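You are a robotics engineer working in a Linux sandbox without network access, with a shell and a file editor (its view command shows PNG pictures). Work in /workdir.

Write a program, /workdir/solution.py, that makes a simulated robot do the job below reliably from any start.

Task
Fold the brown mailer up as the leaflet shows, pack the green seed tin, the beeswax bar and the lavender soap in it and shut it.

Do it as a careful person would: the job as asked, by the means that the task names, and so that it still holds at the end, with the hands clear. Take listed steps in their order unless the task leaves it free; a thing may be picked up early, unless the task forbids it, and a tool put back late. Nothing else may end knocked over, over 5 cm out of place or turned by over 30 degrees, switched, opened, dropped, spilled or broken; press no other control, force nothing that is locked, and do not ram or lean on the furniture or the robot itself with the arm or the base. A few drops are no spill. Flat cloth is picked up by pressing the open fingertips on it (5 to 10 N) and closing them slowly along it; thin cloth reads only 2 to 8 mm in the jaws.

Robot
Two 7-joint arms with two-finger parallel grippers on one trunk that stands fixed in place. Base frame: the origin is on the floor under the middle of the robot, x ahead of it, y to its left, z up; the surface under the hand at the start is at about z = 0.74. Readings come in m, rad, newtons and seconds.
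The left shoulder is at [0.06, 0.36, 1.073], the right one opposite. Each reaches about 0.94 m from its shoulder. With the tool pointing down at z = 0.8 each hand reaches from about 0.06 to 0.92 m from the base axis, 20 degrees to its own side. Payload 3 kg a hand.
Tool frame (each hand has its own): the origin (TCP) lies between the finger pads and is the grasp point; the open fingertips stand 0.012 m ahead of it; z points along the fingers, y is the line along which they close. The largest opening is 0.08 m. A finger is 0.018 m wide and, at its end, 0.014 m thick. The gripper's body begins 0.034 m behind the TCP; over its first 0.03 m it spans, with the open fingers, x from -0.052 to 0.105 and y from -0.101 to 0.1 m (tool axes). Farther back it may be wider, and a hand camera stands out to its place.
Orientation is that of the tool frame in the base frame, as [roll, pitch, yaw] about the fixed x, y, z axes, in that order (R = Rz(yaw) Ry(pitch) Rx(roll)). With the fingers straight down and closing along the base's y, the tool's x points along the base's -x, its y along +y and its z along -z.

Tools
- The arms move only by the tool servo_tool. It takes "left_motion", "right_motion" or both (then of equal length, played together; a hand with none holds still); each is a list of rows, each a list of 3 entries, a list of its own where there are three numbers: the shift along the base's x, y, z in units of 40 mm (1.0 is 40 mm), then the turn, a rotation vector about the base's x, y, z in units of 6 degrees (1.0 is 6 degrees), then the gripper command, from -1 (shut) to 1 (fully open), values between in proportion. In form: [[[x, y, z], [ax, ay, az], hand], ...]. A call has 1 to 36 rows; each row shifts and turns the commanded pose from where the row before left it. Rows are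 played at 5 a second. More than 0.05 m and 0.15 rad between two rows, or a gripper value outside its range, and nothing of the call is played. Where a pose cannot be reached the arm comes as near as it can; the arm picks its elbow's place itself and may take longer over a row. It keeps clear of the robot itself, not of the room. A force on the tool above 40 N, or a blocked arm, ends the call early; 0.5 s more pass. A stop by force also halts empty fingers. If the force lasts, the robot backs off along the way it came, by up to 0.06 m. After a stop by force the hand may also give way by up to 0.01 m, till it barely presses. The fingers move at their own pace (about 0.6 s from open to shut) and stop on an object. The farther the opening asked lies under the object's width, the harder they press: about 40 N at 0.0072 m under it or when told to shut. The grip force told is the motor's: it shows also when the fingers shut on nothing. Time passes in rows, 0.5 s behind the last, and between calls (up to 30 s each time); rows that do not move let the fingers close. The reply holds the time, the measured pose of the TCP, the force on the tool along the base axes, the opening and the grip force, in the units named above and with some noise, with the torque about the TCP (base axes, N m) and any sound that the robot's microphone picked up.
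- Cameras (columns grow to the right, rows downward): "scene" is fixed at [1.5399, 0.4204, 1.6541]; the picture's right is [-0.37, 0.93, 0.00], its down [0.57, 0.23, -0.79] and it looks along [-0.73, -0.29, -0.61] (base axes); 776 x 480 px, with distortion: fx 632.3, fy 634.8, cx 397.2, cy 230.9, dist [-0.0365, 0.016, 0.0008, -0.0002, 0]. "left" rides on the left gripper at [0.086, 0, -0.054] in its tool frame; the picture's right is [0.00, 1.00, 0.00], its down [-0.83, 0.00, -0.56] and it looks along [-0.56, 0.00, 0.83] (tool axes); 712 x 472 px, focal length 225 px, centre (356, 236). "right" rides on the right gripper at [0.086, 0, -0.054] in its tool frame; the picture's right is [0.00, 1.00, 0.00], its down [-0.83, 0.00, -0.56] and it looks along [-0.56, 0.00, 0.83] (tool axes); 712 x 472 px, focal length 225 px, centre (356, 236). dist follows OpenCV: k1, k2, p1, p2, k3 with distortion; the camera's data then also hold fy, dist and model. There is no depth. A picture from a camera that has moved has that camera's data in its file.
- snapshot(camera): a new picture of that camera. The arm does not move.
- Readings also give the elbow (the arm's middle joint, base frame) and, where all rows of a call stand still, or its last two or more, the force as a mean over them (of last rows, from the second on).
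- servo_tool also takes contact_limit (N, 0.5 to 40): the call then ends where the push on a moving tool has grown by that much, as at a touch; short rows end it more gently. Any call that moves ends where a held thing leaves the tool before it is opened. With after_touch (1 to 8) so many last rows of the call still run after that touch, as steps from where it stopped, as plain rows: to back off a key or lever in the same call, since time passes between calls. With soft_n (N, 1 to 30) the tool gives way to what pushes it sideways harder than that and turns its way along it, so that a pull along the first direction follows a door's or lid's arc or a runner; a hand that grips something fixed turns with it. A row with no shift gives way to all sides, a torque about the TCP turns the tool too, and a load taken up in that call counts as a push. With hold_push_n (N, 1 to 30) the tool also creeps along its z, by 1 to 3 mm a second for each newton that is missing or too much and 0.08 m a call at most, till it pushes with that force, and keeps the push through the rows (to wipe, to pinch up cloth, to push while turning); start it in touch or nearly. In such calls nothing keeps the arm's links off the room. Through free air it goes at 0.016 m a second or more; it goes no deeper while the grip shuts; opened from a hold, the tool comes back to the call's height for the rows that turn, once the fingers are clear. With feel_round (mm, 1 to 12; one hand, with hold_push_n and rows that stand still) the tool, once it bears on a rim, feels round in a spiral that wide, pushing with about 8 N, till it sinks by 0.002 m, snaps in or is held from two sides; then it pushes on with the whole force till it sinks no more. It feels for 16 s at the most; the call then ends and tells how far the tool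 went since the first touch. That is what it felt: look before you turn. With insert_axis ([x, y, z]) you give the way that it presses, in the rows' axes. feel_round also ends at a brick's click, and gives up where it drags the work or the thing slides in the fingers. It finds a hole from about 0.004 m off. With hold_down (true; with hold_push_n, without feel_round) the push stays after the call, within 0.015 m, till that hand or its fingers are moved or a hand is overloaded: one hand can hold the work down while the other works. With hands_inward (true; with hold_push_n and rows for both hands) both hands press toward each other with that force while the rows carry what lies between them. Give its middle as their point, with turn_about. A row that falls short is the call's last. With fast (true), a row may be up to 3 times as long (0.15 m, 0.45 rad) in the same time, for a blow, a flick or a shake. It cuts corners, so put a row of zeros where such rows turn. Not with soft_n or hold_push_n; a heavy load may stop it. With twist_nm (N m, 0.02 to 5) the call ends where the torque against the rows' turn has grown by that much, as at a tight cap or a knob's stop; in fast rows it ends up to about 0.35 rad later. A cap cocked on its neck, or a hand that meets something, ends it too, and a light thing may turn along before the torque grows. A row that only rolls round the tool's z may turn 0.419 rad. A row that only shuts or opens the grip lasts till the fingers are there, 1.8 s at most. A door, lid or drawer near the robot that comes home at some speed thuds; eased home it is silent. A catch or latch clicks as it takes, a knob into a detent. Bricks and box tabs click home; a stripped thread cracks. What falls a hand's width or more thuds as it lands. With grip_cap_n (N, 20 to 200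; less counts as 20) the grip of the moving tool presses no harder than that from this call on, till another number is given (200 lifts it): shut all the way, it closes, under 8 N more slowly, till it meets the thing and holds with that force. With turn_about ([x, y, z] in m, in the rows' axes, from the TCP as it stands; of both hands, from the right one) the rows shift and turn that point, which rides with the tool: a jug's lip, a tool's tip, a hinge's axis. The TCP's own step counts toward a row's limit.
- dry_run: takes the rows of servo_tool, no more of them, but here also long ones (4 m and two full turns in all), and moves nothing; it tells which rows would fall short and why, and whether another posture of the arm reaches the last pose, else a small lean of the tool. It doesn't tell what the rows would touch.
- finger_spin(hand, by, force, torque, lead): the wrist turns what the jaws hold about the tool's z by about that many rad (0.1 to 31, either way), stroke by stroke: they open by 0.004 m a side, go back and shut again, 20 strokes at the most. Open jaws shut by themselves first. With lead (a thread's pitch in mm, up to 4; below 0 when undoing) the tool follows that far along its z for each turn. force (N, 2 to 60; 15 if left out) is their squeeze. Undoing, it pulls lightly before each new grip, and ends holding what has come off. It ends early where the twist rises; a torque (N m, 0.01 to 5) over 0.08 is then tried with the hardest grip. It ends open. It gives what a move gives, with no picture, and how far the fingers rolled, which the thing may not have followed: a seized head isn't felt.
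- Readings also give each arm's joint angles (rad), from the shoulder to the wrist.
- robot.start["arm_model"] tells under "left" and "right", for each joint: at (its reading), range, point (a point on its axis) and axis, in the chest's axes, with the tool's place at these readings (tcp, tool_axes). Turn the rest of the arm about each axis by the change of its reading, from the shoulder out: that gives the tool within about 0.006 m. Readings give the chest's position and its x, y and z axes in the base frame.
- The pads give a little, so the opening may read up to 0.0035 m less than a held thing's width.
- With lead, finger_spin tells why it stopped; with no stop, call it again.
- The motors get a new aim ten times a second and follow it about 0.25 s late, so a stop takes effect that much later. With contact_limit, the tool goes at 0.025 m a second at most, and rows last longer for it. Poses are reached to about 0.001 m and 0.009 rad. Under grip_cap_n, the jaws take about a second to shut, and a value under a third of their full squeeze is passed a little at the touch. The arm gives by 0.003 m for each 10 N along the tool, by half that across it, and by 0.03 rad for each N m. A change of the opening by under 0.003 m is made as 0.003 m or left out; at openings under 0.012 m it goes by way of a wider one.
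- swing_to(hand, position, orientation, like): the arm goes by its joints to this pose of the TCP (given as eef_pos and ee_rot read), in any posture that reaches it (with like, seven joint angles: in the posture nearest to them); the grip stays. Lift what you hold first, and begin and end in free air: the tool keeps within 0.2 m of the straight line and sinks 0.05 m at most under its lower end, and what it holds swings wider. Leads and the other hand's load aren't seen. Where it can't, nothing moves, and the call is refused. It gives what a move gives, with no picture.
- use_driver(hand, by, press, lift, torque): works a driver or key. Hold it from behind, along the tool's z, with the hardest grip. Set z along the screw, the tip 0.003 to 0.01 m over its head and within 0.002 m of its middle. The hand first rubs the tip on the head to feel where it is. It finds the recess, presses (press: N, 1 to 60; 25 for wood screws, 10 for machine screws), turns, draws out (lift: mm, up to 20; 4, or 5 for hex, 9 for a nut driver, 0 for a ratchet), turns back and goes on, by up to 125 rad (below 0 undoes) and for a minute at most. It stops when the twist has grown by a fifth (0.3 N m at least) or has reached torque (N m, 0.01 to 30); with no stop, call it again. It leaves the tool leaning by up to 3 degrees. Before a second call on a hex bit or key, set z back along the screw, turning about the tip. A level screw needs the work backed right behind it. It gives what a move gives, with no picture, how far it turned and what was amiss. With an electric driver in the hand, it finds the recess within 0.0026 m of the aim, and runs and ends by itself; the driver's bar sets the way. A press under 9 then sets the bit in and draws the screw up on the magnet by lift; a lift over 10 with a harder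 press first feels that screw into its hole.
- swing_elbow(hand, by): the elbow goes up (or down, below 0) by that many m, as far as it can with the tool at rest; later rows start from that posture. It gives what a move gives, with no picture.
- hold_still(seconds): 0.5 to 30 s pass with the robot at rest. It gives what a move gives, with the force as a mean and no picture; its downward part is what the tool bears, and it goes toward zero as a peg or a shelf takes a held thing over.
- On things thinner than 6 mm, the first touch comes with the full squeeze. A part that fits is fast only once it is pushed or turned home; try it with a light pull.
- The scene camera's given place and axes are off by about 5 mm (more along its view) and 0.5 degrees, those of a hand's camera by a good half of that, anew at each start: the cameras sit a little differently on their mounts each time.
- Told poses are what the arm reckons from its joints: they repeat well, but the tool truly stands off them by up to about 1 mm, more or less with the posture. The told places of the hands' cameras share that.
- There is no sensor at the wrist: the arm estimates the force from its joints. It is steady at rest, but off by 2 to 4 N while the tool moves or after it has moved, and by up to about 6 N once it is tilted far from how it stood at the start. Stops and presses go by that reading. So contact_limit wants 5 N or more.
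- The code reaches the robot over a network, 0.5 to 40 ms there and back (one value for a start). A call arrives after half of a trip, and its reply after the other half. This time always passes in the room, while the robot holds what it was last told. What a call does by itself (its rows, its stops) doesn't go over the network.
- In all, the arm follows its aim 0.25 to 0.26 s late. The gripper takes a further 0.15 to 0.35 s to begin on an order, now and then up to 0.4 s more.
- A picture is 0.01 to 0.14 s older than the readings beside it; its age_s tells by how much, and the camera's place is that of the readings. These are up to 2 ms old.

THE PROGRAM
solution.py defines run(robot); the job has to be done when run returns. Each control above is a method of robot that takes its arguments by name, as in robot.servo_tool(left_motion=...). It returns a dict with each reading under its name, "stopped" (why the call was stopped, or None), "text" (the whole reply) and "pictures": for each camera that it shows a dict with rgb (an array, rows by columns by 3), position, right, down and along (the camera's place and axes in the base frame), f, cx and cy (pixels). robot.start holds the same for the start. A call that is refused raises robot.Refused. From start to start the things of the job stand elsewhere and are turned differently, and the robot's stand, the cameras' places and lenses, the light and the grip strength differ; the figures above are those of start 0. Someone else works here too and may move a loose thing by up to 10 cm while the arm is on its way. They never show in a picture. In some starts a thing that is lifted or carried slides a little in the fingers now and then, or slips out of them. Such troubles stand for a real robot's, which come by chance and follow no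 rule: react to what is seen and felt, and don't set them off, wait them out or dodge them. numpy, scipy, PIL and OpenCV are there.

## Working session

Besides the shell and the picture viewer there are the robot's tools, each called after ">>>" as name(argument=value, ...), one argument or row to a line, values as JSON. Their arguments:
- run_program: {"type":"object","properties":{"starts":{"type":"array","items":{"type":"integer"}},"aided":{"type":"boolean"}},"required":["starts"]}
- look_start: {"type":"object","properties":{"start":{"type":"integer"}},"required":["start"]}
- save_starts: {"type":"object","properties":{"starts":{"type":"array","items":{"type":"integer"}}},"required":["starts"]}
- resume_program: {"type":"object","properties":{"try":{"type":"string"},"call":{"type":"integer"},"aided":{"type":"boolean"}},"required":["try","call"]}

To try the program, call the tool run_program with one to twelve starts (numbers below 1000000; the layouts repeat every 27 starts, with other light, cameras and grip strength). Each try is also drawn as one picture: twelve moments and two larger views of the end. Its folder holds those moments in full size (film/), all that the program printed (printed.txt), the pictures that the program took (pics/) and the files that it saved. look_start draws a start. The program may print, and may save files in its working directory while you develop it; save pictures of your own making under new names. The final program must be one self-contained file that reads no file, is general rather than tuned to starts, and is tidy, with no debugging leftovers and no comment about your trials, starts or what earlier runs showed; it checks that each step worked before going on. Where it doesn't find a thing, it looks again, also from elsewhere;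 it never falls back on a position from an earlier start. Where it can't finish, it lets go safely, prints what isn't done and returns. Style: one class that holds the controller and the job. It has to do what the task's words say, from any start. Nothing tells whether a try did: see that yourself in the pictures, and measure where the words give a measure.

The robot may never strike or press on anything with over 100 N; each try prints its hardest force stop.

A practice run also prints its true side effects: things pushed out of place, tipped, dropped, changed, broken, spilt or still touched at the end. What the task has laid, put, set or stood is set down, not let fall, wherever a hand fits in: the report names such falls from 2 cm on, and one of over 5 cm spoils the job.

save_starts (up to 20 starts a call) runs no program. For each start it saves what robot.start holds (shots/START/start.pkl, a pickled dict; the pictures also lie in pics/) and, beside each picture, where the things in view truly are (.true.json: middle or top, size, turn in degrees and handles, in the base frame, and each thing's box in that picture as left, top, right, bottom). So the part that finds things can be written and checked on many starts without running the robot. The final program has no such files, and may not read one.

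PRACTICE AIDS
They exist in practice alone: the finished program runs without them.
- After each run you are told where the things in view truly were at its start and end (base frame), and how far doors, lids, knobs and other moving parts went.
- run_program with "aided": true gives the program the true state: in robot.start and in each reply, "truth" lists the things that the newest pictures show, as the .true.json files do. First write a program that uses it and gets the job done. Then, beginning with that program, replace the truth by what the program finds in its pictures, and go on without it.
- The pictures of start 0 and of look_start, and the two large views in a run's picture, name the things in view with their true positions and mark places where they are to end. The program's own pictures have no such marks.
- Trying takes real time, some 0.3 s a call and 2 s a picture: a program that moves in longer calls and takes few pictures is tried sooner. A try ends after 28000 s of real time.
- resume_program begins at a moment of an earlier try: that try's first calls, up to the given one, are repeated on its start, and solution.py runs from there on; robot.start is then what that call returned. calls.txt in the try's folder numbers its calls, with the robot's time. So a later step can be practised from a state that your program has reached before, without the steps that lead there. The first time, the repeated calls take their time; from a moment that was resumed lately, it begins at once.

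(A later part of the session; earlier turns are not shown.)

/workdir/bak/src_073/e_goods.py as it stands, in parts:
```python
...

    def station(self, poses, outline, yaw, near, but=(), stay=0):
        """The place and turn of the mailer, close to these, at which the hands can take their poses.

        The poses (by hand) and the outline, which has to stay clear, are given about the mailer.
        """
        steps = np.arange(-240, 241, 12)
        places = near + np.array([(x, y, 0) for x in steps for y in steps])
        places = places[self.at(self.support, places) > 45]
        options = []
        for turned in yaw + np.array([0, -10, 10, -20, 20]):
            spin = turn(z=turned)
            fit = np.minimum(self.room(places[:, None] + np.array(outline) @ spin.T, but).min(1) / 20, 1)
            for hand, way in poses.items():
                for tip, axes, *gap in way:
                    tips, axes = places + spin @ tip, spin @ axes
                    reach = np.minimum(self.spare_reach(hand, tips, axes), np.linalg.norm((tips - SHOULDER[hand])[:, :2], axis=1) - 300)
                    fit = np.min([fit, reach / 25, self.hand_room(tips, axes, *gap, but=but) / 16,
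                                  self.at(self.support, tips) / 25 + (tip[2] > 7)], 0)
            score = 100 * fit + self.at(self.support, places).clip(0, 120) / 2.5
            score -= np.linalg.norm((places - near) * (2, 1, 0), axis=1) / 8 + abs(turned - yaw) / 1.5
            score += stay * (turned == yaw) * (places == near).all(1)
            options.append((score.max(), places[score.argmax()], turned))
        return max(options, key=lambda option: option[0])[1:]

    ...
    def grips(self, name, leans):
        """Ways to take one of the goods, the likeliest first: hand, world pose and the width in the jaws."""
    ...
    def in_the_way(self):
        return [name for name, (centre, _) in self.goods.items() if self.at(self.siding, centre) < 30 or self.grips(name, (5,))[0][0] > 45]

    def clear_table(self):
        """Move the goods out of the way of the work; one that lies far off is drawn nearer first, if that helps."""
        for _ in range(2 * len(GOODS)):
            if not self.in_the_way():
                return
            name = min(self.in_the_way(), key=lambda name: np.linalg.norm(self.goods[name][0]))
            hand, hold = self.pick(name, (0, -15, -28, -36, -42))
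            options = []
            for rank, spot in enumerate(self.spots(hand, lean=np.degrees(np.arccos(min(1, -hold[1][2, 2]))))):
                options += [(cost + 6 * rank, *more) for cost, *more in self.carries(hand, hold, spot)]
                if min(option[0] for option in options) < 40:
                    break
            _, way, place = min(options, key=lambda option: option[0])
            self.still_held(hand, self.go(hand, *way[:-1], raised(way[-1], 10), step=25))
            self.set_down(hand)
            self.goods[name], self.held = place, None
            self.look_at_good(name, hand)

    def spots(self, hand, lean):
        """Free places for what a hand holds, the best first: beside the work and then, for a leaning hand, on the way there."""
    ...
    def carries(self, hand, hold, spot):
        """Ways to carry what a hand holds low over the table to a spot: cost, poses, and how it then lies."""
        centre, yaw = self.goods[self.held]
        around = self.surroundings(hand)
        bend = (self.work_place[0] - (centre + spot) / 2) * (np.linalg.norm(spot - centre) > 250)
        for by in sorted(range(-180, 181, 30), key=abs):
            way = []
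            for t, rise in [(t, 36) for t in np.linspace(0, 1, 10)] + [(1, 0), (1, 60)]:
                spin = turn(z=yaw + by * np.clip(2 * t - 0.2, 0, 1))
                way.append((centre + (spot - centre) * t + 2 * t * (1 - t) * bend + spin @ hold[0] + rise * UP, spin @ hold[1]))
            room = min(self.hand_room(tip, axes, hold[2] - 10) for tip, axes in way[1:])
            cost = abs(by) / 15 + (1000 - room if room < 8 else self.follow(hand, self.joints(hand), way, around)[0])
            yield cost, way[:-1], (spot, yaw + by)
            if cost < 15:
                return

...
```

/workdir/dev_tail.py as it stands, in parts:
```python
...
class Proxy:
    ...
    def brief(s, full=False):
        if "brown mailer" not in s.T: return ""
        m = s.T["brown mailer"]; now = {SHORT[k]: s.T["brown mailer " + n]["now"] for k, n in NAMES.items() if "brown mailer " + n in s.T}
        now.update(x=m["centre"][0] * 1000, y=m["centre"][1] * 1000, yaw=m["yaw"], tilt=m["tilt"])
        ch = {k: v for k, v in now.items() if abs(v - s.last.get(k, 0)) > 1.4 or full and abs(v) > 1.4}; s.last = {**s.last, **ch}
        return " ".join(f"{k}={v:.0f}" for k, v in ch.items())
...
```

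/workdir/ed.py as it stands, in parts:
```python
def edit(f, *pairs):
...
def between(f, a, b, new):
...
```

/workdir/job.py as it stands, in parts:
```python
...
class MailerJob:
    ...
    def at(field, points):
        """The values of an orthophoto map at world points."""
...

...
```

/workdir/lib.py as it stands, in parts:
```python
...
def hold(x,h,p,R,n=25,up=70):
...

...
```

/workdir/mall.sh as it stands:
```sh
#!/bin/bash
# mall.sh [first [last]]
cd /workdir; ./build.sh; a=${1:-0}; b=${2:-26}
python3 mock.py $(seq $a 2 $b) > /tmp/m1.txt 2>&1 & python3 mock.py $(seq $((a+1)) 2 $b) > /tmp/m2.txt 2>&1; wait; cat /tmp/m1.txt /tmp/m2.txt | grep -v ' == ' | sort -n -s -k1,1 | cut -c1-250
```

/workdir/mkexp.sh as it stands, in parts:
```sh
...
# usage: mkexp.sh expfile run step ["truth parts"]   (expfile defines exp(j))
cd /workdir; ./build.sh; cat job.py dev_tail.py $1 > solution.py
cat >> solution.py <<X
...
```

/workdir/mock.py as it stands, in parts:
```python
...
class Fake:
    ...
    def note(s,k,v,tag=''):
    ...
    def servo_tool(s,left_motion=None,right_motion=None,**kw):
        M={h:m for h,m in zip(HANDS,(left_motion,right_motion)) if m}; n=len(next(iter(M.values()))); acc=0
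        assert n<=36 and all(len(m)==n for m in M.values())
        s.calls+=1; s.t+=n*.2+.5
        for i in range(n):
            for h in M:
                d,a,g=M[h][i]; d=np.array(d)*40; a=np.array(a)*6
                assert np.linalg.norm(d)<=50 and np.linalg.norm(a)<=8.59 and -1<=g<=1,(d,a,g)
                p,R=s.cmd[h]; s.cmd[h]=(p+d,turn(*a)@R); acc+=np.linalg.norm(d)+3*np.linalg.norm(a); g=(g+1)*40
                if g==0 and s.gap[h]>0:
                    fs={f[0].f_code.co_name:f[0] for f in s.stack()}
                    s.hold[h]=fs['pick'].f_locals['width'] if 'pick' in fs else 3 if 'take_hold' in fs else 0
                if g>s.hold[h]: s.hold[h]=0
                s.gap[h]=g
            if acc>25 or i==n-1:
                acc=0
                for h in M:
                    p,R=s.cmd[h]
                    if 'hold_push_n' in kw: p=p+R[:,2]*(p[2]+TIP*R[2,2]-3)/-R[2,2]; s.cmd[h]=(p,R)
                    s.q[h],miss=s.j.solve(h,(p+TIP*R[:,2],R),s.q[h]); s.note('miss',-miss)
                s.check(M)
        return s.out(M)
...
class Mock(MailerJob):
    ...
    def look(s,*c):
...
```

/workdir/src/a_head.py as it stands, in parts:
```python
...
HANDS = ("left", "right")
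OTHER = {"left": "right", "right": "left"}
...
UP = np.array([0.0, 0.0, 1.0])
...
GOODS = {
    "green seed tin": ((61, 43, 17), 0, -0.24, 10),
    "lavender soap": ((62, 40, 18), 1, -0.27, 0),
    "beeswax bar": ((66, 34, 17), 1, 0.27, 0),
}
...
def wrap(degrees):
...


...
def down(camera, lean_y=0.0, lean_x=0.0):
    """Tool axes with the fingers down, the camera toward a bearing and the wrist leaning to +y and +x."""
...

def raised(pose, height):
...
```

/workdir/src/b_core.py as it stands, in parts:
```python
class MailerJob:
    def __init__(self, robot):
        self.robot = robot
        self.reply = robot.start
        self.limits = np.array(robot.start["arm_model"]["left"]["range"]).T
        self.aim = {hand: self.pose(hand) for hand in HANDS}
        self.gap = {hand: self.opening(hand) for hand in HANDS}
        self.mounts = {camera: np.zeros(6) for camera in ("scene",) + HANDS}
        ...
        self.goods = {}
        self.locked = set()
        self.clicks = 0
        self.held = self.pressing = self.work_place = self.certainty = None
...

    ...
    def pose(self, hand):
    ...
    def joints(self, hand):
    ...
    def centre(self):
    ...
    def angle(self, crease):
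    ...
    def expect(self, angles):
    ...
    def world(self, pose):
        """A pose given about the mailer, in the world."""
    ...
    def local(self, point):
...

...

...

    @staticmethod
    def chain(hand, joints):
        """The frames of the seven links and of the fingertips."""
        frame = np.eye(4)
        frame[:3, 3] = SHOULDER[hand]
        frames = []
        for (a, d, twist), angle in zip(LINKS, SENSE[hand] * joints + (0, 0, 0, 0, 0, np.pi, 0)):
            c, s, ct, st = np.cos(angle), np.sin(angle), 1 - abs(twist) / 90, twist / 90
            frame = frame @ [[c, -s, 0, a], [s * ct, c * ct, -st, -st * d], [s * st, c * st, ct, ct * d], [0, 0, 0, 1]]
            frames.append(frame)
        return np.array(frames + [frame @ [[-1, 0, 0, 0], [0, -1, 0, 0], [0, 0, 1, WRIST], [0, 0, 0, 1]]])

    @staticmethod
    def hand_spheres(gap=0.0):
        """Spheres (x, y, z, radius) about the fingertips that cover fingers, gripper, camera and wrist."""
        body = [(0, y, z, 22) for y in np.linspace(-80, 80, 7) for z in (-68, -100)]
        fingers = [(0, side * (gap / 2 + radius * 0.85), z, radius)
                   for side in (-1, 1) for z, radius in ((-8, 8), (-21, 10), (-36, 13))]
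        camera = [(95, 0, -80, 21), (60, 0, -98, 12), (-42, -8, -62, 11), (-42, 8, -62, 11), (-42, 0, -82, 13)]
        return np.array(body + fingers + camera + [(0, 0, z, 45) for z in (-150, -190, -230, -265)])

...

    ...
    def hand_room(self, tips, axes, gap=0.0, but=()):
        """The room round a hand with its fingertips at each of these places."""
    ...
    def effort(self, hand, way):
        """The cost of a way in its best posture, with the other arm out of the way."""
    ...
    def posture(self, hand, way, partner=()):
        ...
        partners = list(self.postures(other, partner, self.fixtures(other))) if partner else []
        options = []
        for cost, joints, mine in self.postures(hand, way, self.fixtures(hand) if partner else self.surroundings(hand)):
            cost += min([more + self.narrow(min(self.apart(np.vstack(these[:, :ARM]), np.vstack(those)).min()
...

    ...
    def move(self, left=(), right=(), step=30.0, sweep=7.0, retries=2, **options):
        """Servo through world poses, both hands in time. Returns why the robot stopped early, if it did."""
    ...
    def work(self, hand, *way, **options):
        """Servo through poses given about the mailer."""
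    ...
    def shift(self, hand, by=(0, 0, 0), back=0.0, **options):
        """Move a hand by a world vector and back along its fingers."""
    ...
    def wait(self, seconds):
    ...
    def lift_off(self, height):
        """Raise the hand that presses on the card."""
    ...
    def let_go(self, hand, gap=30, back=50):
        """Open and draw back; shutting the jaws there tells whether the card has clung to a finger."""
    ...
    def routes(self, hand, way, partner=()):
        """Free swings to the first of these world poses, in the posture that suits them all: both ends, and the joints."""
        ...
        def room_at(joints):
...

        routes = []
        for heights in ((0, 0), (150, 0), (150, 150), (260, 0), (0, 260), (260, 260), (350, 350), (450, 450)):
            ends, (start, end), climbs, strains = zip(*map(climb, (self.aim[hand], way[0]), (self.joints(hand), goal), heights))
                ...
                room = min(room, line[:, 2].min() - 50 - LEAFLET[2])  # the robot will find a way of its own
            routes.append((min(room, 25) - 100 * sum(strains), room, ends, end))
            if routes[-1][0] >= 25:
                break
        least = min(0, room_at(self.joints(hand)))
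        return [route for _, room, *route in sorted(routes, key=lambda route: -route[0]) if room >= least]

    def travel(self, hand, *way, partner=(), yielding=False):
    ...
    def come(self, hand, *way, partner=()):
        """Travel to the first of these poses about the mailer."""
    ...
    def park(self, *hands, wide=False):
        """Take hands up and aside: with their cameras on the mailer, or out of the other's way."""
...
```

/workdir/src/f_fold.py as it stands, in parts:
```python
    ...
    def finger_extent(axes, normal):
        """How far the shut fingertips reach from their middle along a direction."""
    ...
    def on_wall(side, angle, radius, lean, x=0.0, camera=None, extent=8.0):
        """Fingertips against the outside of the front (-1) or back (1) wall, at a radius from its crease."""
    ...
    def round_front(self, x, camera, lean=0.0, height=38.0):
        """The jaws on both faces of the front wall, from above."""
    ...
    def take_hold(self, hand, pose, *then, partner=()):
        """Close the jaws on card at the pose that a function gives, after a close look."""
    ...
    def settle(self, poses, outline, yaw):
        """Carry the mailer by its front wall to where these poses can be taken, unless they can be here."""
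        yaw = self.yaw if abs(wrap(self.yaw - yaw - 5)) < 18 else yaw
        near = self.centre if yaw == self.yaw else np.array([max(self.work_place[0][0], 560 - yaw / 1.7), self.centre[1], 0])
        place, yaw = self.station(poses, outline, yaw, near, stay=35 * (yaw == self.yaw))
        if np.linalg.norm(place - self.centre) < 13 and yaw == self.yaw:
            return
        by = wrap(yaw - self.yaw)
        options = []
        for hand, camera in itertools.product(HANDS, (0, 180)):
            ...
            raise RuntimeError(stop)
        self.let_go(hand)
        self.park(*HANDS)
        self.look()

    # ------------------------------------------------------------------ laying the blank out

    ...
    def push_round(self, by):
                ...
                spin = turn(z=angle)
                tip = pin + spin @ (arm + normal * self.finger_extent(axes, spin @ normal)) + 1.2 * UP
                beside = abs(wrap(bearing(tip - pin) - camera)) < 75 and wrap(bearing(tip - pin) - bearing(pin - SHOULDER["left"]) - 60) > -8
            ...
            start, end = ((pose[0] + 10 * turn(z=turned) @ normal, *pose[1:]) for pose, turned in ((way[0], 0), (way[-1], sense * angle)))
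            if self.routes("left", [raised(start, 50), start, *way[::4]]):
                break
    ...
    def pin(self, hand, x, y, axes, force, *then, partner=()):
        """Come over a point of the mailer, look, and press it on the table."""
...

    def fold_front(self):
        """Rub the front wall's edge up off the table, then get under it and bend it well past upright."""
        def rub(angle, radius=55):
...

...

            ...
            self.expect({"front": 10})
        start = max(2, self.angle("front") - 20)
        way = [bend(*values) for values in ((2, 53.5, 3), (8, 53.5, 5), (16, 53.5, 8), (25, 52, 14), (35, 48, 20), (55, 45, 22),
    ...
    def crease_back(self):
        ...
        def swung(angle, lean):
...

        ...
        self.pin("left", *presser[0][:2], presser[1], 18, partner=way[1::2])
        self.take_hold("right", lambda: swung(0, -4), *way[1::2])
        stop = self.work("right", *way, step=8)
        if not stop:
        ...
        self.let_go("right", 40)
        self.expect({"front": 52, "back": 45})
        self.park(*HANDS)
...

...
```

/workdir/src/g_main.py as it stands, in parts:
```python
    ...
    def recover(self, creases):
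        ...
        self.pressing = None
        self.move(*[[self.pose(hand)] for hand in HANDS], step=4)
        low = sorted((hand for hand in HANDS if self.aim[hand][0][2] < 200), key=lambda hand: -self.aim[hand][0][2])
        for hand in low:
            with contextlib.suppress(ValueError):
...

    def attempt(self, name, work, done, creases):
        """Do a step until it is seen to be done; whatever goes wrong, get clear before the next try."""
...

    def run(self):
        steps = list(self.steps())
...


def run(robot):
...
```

```bash
cd /workdir && cat > /tmp/e6.py <<'EOF'
from ed import *
edit('src/b_core.py',
('''        routes = []
        for heights in''','''        least, others = min(0, room_at(self.joints(hand))), []
        for heights in'''),
('''            routes.append((min(room, 25) - 100 * sum(strains), room, ends, end))
            if routes[-1][0] >= 25:
                break
        least = min(0, room_at(self.joints(hand)))
        return [route for _, room, *route in sorted(routes, key=lambda route: -route[0]) if room >= least]
''','''            if room >= 25 and not any(strains):
                yield ends, end
            elif room >= least:
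                others.append((100 * sum(strains) - min(room, 25), ends, end))
        yield from (route[1:] for route in sorted(others, key=lambda route: route[0]))
'''))
edit('src/f_fold.py',
('if self.routes("left", [raised(start, 50), start, *way[::4]]):','if any(self.routes("left", [raised(start, 50), start, *way[::4]])):'),
('self.finger_extent(axes, spin @ normal)) + 1.2 * UP','self.finger_extent(axes, spin @ normal)) + 0.3 * UP'),
('''        """Carry the mailer by its front wall to where these poses can be taken, unless they can be here."""
        yaw = self.yaw if abs(wrap(self.yaw - yaw - 5)) < 18 else yaw
        near = self.centre if yaw == self.yaw else np.array([max(self.work_place[0][0], 560 - yaw / 1.7), self.centre[1], 0])
        place, yaw = self.station(poses, outline, yaw, near, stay=35 * (yaw == self.yaw))
        if np.linalg.norm(place - self.centre) < 13 and yaw == self.yaw:
            return
        by = wrap(yaw - self.yaw)
''','''        """Move the mailer to where these poses can be taken, unless they can be here."""
        upright = self.angle("front") > 66
        yaw = yaw if upright and abs(wrap(self.yaw - yaw)) > 23 else self.yaw
        near = self.centre if yaw == self.yaw else np.array([max(self.work_place[0][0], 560 - yaw / 1.7), self.centre[1], 0])
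        place, yaw = self.station(poses, outline, yaw, near, stay=35 * (yaw == self.yaw), swivel=20 * upright)
        if np.linalg.norm(place - self.centre) < 13 and yaw == self.yaw:
            return
        if upright:
            self.carry(place, yaw)
        else:
            self.drag(place)
        self.park(*HANDS)
        self.look()

    def drag(self, place):
        """Slide the mailer along under a fingertip on its floor."""
        way = [(np.array([0, -8, 6]) + t * self.local(place), down(-90)) for t in np.linspace(0, 1, 4)]
        hand = min(HANDS, key=lambda hand: self.effort(hand, [self.world(pose) for pose in way]))
        self.park(OTHER[hand], wide=True)
        self.pin(hand, *way[0][0][:2], way[0][1], 9, *way)
        self.shift(hand, 1.08 * (place - self.centre), step=6)
        self.state[:2] = place[:2]
        self.lift_off(100)

    def carry(self, place, yaw):
        """Move and turn the mailer by its front wall, just clear of the table."""
        by = wrap(yaw - self.yaw)
'''),
('''        self.let_go(hand)
        self.park(*HANDS)
        self.look()

    # ------------------------------------------------------------------ laying''','''        self.let_go(hand)

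    # ------------------------------------------------------------------ laying'''),
('self.take_hold("right", lambda: swung(0, -4), *way[1::2])','self.take_hold("right", lambda: self.round_front(60, 0, height=35.5), *way[1::2])'),
('stop = self.work("right", *way, step=8)','stop = self.work("right", swung(0, -4), *way, step=8)'),
('self.expect({"front": 52, "back": 45})','self.expect({"front": 38, "back": 46})'))
between('src/f_fold.py','    def fold_front(self):','        start = max(2, self.angle("front") - 20)','''    def rub(self, angle, radius=55):
        return self.on_wall(-1, angle, radius, -1, 30, 0, 12)

    def rub_front_up(self):
        """Feel for the table and for the flat front wall's edge, press on that and rub it up."""
        self.come("right", raised(self.rub(0, 66), 60), self.rub(0), self.rub(40))
        self.look()
        self.work("right", raised(self.rub(0, 66), 8), step=12)
        self.work("right", raised(self.rub(0, 66), -3), step=2.5)
        table = self.pose("right")[0][2]
        self.work("right", *[raised(self.rub(0, radius), table) for radius in (66, 54)], step=2.5)
        give = self.local(self.aim["right"][0] - self.pose("right")[0] + self.centre)[1]
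        radius = np.clip(54 + give - 6, 49, 55)
        self.work("right", *[raised(self.rub(angle, radius), table) for angle in (0, 0, 4, 8, 15, 22, 30, 38)], step=2.5)
        self.wait(3)
        self.work("right", self.rub(28, 56), self.rub(18, 70), raised(self.rub(18, 70), 35), step=6)
        self.expect({"front": 15})

    def fold_front(self):
        """Raise the front wall's edge off the table, then get under it and bend it well past upright."""
        def bend(angle, radius=45, lean=24):
            return self.on_wall(-1, angle, radius, lean, 30, extent=10)

        self.pin("left", -25, 12, down(90, 22), 19, partner=[self.rub(0), self.rub(40), bend(35, 48, 20), bend(138)])
        if self.angle("front") < 12:
            self.rub_front_up()
''')
edit('src/e_goods.py',
('def station(self, poses, outline, yaw, near, but=(), stay=0):','def station(self, poses, outline, yaw, near, but=(), stay=0, swivel=20):'),
('for turned in yaw + np.array([0, -10, 10, -20, 20]):','for turned in yaw + np.arange(-swivel, swivel + 1, 10):'),
('''        return [name for name, (centre, _) in self.goods.items() if self.at(self.siding, centre) < 30 or self.grips(name, (5,))[0][0] > 45]''',
 '''        return [name for name, (centre, _) in self.goods.items()
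                if name not in self.stowed and (self.at(self.siding, centre) < 30 or self.grips(name, (5,))[0][0] > 45)]'''),
('''            options = []
            for rank, spot in enumerate(self.spots(hand, lean=np.degrees(np.arccos(min(1, -hold[1][2, 2]))))):''',
 '''            lean, options = np.degrees(np.arccos(min(1, -hold[1][2, 2]))), []
            for rank, spot in enumerate(self.spots(hand, lean)):'''),
('''            self.goods[name], self.held = place, None
''','''            self.goods[name], self.held = place, None
            self.stowed.update([name] * (lean < 10))
'''),
('''            room = min(self.hand_room(tip, axes, hold[2] - 10) for tip, axes in way[1:])
''','''            legs = [(np.linspace(start, end, 6), axes) for (start, _), (end, axes) in zip(way, way[1:])]
            room = min(min(self.hand_room(tips, axes, hold[2] - 10).min(), self.room(tips).min() - 30) for tips, axes in legs[1:])
'''))
edit('src/a_head.py',('        self.locked = set()\n','        self.stowed = set()\n        self.locked = set()\n'))
edit('src/g_main.py',
('''        self.move(*[[self.pose(hand)] for hand in HANDS], step=4)
''','''        self.move(*[[self.pose(hand)] for hand in HANDS], step=4)
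        self.wait(1)
'''))
between('src/g_main.py','    def attempt(self','    def run(self):','''    @staticmethod
    def tried(name, action):
        try:
            action()
        except Exception as trouble:
            print(f"{name}: {trouble}")
            return False
        return True

    def attempt(self, name, work, done, creases):
        """Do a step until it is seen to be done; whatever goes wrong, get clear before the next try."""
        for _ in range(6):
            if not any(self.tried(name, action) for action in [work] + [partial(self.recover, creases)] * 4):
                return False
            if done():
                return True
        return False

''')
EOF
python3 /tmp/e6.py && sed -i 's/self.stowed.update(\[name\] \* (lean < 10))/if lean < 10:\n                self.stowed.add(name)/' src/e_goods.py && ./build.sh && python3 - <<'EOF'
from ed import *
edit('dev_tail.py',
('''        ch = {k: v''','''        for key, n in (("LEAF", "mailer leaflet"), *[(g.split()[-1].upper(), g) for g in GOODS]):
            if n in s.T: now.update({key + a: c * 1000 for a, c in zip("xyz", s.T[n]["centre"])} if not full else {})
        ch = {k: v'''))
edit('mock.py',("s.note('miss',-miss)\n","s.note('miss',-miss)\n"))
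EOF
time ./mall.sh 0 26
```

```text
Traceback (most recent call last):
  File "/workdir/mock.py", line 127, in <module>
  File "/workdir/job.py", line 1782, in run
    if not self.attempt(*step):
           ~~~~~~~~~~~~^^^^^^^
  File "/workdir/mock.py", line 115, in attempt
    try: work()
         ~~~~^^
  File "/workdir/job.py", line 1037, in clear_table
    if not self.in_the_way():
           ~~~~~~~~~~~~~~~^^
  File "/workdir/job.py", line 1032, in in_the_way
    if name not in self.stowed and (self.at(self.siding, centre) < 30 or self.grips(name, (5,))[0][0] > 45)]
                   ^^^^^^^^^^^
AttributeError: 'Mock' object has no attribute 'stowed'
Traceback (most recent call last):
  File "/workdir/mock.py", line 127, in <module>
  File "/workdir/job.py", line 1782, in run
    if not self.attempt(*step):
           ~~~~~~~~~~~~^^^^^^^
  File "/workdir/mock.py", line 115, in attempt
    try: work()
         ~~~~^^
  File "/workdir/job.py", line 1037, in clear_table
    if not self.in_the_way():
           ~~~~~~~~~~~~~~~^^
  File "/workdir/job.py", line 1032, in in_the_way
    if name not in self.stowed and (self.at(self.siding, centre) < 30 or self.grips(name, (5,))[0][0] > 45)]
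                   ^^^^^^^^^^^
AttributeError: 'Mock' object has no attribute 'stowed'Traceback (most recent call last):
  File "/tmp/e6.py", line 110, in <module>
    edit('src/a_head.py',('        self.locked = set()\n','        self.stowed = set()\n        self.locked = set()\n'))
    ~~~~^^^^^^^^^^^^^^^^^^^^^^^^^^^^^^^^^^^^^^^^^^^^^^^^^^^^^^^^^^^^^^^^^^^^^^^^^^^^^^^^^^^^^^^^^^^^^^^^^^^^^^^^^^^^^^^^
  File "/workdir/ed.py", line 4, in edit
    assert s.count(a)==1,(f,a,s.count(a)); s=s.replace(a,b)
           ^^^^^^^^^^^^^
AssertionError: ('src/a_head.py', '        self.locked = set()\n', 0)

real	0m1.644s
user	0m1.330s
sys	0m0.348s
```

```bash
cd /workdir && cat /tmp/e6.py && ls src && wc -l src/*.py && cat build.sh mkdev.sh mall.sh ed.py
```

```text
from ed import *
edit('src/b_core.py',
('''        routes = []
        for heights in''','''        least, others = min(0, room_at(self.joints(hand))), []
        for heights in'''),
('''            routes.append((min(room, 25) - 100 * sum(strains), room, ends, end))
            if routes[-1][0] >= 25:
                break
        least = min(0, room_at(self.joints(hand)))
        return [route for _, room, *route in sorted(routes, key=lambda route: -route[0]) if room >= least]
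''','''            if room >= 25 and not any(strains):
                yield ends, end
            elif room >= least:
                others.append((100 * sum(strains) - min(room, 25), ends, end))
        yield from (route[1:] for route in sorted(others, key=lambda route: route[0]))
'''))
edit('src/f_fold.py',
('if self.routes("left", [raised(start, 50), start, *way[::4]]):','if any(self.routes("left", [raised(start, 50), start, *way[::4]])):'),
('self.finger_extent(axes, spin @ normal)) + 1.2 * UP','self.finger_extent(axes, spin @ normal)) + 0.3 * UP'),
('''        """Carry the mailer by its front wall to where these poses can be taken, unless they can be here."""
        yaw = self.yaw if abs(wrap(self.yaw - yaw - 5)) < 18 else yaw
        near = self.centre if yaw == self.yaw else np.array([max(self.work_place[0][0], 560 - yaw / 1.7), self.centre[1], 0])
        place, yaw = self.station(poses, outline, yaw, near, stay=35 * (yaw == self.yaw))
        if np.linalg.norm(place - self.centre) < 13 and yaw == self.yaw:
            return
        by = wrap(yaw - self.yaw)
''','''        """Move the mailer to where these poses can be taken, unless they can be here."""
        upright = self.angle("front") > 66
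        yaw = yaw if upright and abs(wrap(self.yaw - yaw)) > 23 else self.yaw
        near = self.centre if yaw == self.yaw else np.array([max(self.work_place[0][0], 560 - yaw / 1.7), self.centre[1], 0])
        place, yaw = self.station(poses, outline, yaw, near, stay=35 * (yaw == self.yaw), swivel=20 * upright)
        if np.linalg.norm(place - self.centre) < 13 and yaw == self.yaw:
            return
        if upright:
            self.carry(place, yaw)
        else:
            self.drag(place)
        self.park(*HANDS)
        self.look()

    def drag(self, place):
        """Slide the mailer along under a fingertip on its floor."""
        way = [(np.array([0, -8, 6]) + t * self.local(place), down(-90)) for t in np.linspace(0, 1, 4)]
        hand = min(HANDS, key=lambda hand: self.effort(hand, [self.world(pose) for pose in way]))
        self.park(OTHER[hand], wide=True)
        self.pin(hand, *way[0][0][:2], way[0][1], 9, *way)
        self.shift(hand, 1.08 * (place - self.centre), step=6)
        self.state[:2] = place[:2]
        self.lift_off(100)

    def carry(self, place, yaw):
        """Move and turn the mailer by its front wall, just clear of the table."""
        by = wrap(yaw - self.yaw)
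'''),
('''        self.let_go(hand)
        self.park(*HANDS)
        self.look()

    # ------------------------------------------------------------------ laying''','''        self.let_go(hand)

    # ------------------------------------------------------------------ laying'''),
('self.take_hold("right", lambda: swung(0, -4), *way[1::2])','self.take_hold("right", lambda: self.round_front(60, 0, height=35.5), *way[1::2])'),
('stop = self.work("right", *way, step=8)','stop = self.work("right", swung(0, -4), *way, step=8)'),
('self.expect({"front": 52, "back": 45})','self.expect({"front": 38, "back": 46})'))
between('src/f_fold.py','    def fold_front(self):','        start = max(2, self.angle("front") - 20)','''    def rub(self, angle, radius=55):
        return self.on_wall(-1, angle, radius, -1, 30, 0, 12)

    def rub_front_up(self):
        """Feel for the table and for the flat front wall's edge, press on that and rub it up."""
        self.come("right", raised(self.rub(0, 66), 60), self.rub(0), self.rub(40))
        self.look()
        self.work("right", raised(self.rub(0, 66), 8), step=12)
        self.work("right", raised(self.rub(0, 66), -3), step=2.5)
        table = self.pose("right")[0][2]
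        self.work("right", *[raised(self.rub(0, radius), table) for radius in (66, 54)], step=2.5)
        give = self.local(self.aim["right"][0] - self.pose("right")[0] + self.centre)[1]
        radius = np.clip(54 + give - 6, 49, 55)
        self.work("right", *[raised(self.rub(angle, radius), table) for angle in (0, 0, 4, 8, 15, 22, 30, 38)], step=2.5)
        self.wait(3)
        self.work("right", self.rub(28, 56), self.rub(18, 70), raised(self.rub(18, 70), 35), step=6)
        self.expect({"front": 15})

    def fold_front(self):
        """Raise the front wall's edge off the table, then get under it and bend it well past upright."""
        def bend(angle, radius=45, lean=24):
            return self.on_wall(-1, angle, radius, lean, 30, extent=10)

        self.pin("left", -25, 12, down(90, 22), 19, partner=[self.rub(0), self.rub(40), bend(35, 48, 20), bend(138)])
        if self.angle("front") < 12:
            self.rub_front_up()
''')
edit('src/e_goods.py',
('def station(self, poses, outline, yaw, near, but=(), stay=0):','def station(self, poses, outline, yaw, near, but=(), stay=0, swivel=20):'),
('for turned in yaw + np.array([0, -10, 10, -20, 20]):','for turned in yaw + np.arange(-swivel, swivel + 1, 10):'),
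('''        return [name for name, (centre, _) in self.goods.items() if self.at(self.siding, centre) < 30 or self.grips(name, (5,))[0][0] > 45]''',
 '''        return [name for name, (centre, _) in self.goods.items()
                if name not in self.stowed and (self.at(self.siding, centre) < 30 or self.grips(name, (5,))[0][0] > 45)]'''),
('''            options = []
            for rank, spot in enumerate(self.spots(hand, lean=np.degrees(np.arccos(min(1, -hold[1][2, 2]))))):''',
 '''            lean, options = np.degrees(np.arccos(min(1, -hold[1][2, 2]))), []
            for rank, spot in enumerate(self.spots(hand, lean)):'''),
('''            self.goods[name], self.held = place, None
''','''            self.goods[name], self.held = place, None
            self.stowed.update([name] * (lean < 10))
'''),
('''            room = min(self.hand_room(tip, axes, hold[2] - 10) for tip, axes in way[1:])
''','''            legs = [(np.linspace(start, end, 6), axes) for (start, _), (end, axes) in zip(way, way[1:])]
            room = min(min(self.hand_room(tips, axes, hold[2] - 10).min(), self.room(tips).min() - 30) for tips, axes in legs[1:])
'''))
edit('src/a_head.py',('        self.locked = set()\n','        self.stowed = set()\n        self.locked = set()\n'))
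edit('src/g_main.py',
('''        self.move(*[[self.pose(hand)] for hand in HANDS], step=4)
''','''        self.move(*[[self.pose(hand)] for hand in HANDS], step=4)
        self.wait(1)
'''))
between('src/g_main.py','    def attempt(self','    def run(self):','''    @staticmethod
    def tried(name, action):
        try:
            action()
        except Exception as trouble:
            print(f"{name}: {trouble}")
            return False
        return True

    def attempt(self, name, work, done, creases):
        """Do a step until it is seen to be done; whatever goes wrong, get clear before the next try."""
        for _ in range(6):
            if not any(self.tried(name, action) for action in [work] + [partial(self.recover, creases)] * 4):
                return False
            if done():
                return True
        return False

''')
a_head.py
b_core.py
c_see.py
d_track.py
e_goods.py
f_fold.py
g_main.py
  155 src/a_head.py
  393 src/b_core.py
  225 src/c_see.py
  158 src/d_track.py
  188 src/e_goods.py
  604 src/f_fold.py
   66 src/g_main.py
 1789 total
#!/bin/bash
cd /workdir; cat src/[a-z]_*.py > job.py
#!/bin/bash
# usage: mkdev.sh "truth parts" resume last tries
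cd /workdir; ./build.sh; cat job.py dev_tail.py > solution.py
echo "TRUTH='${1}'.split(); RESUME=${2:-None}; LAST=${3:-99}; TRIES=${4:-4}" >> solution.py; python3 -c "import solution"
#!/bin/bash
# mall.sh [first [last]]
cd /workdir; ./build.sh; a=${1:-0}; b=${2:-26}
python3 mock.py $(seq $a 2 $b) > /tmp/m1.txt 2>&1 & python3 mock.py $(seq $((a+1)) 2 $b) > /tmp/m2.txt 2>&1; wait; cat /tmp/m1.txt /tmp/m2.txt | grep -v ' == ' | sort -n -s -k1,1 | cut -c1-250
def edit(f, *pairs):
    s=open(f).read()
    for a,b in pairs:
        assert s.count(a)==1,(f,a,s.count(a)); s=s.replace(a,b)
    open(f,'w').write(s)
def between(f, a, b, new):
    s=open(f).read(); i=s.index(a); k=s.index(b,i) if b else len(s); open(f,'w').write(s[:i]+new+s[k:])
```

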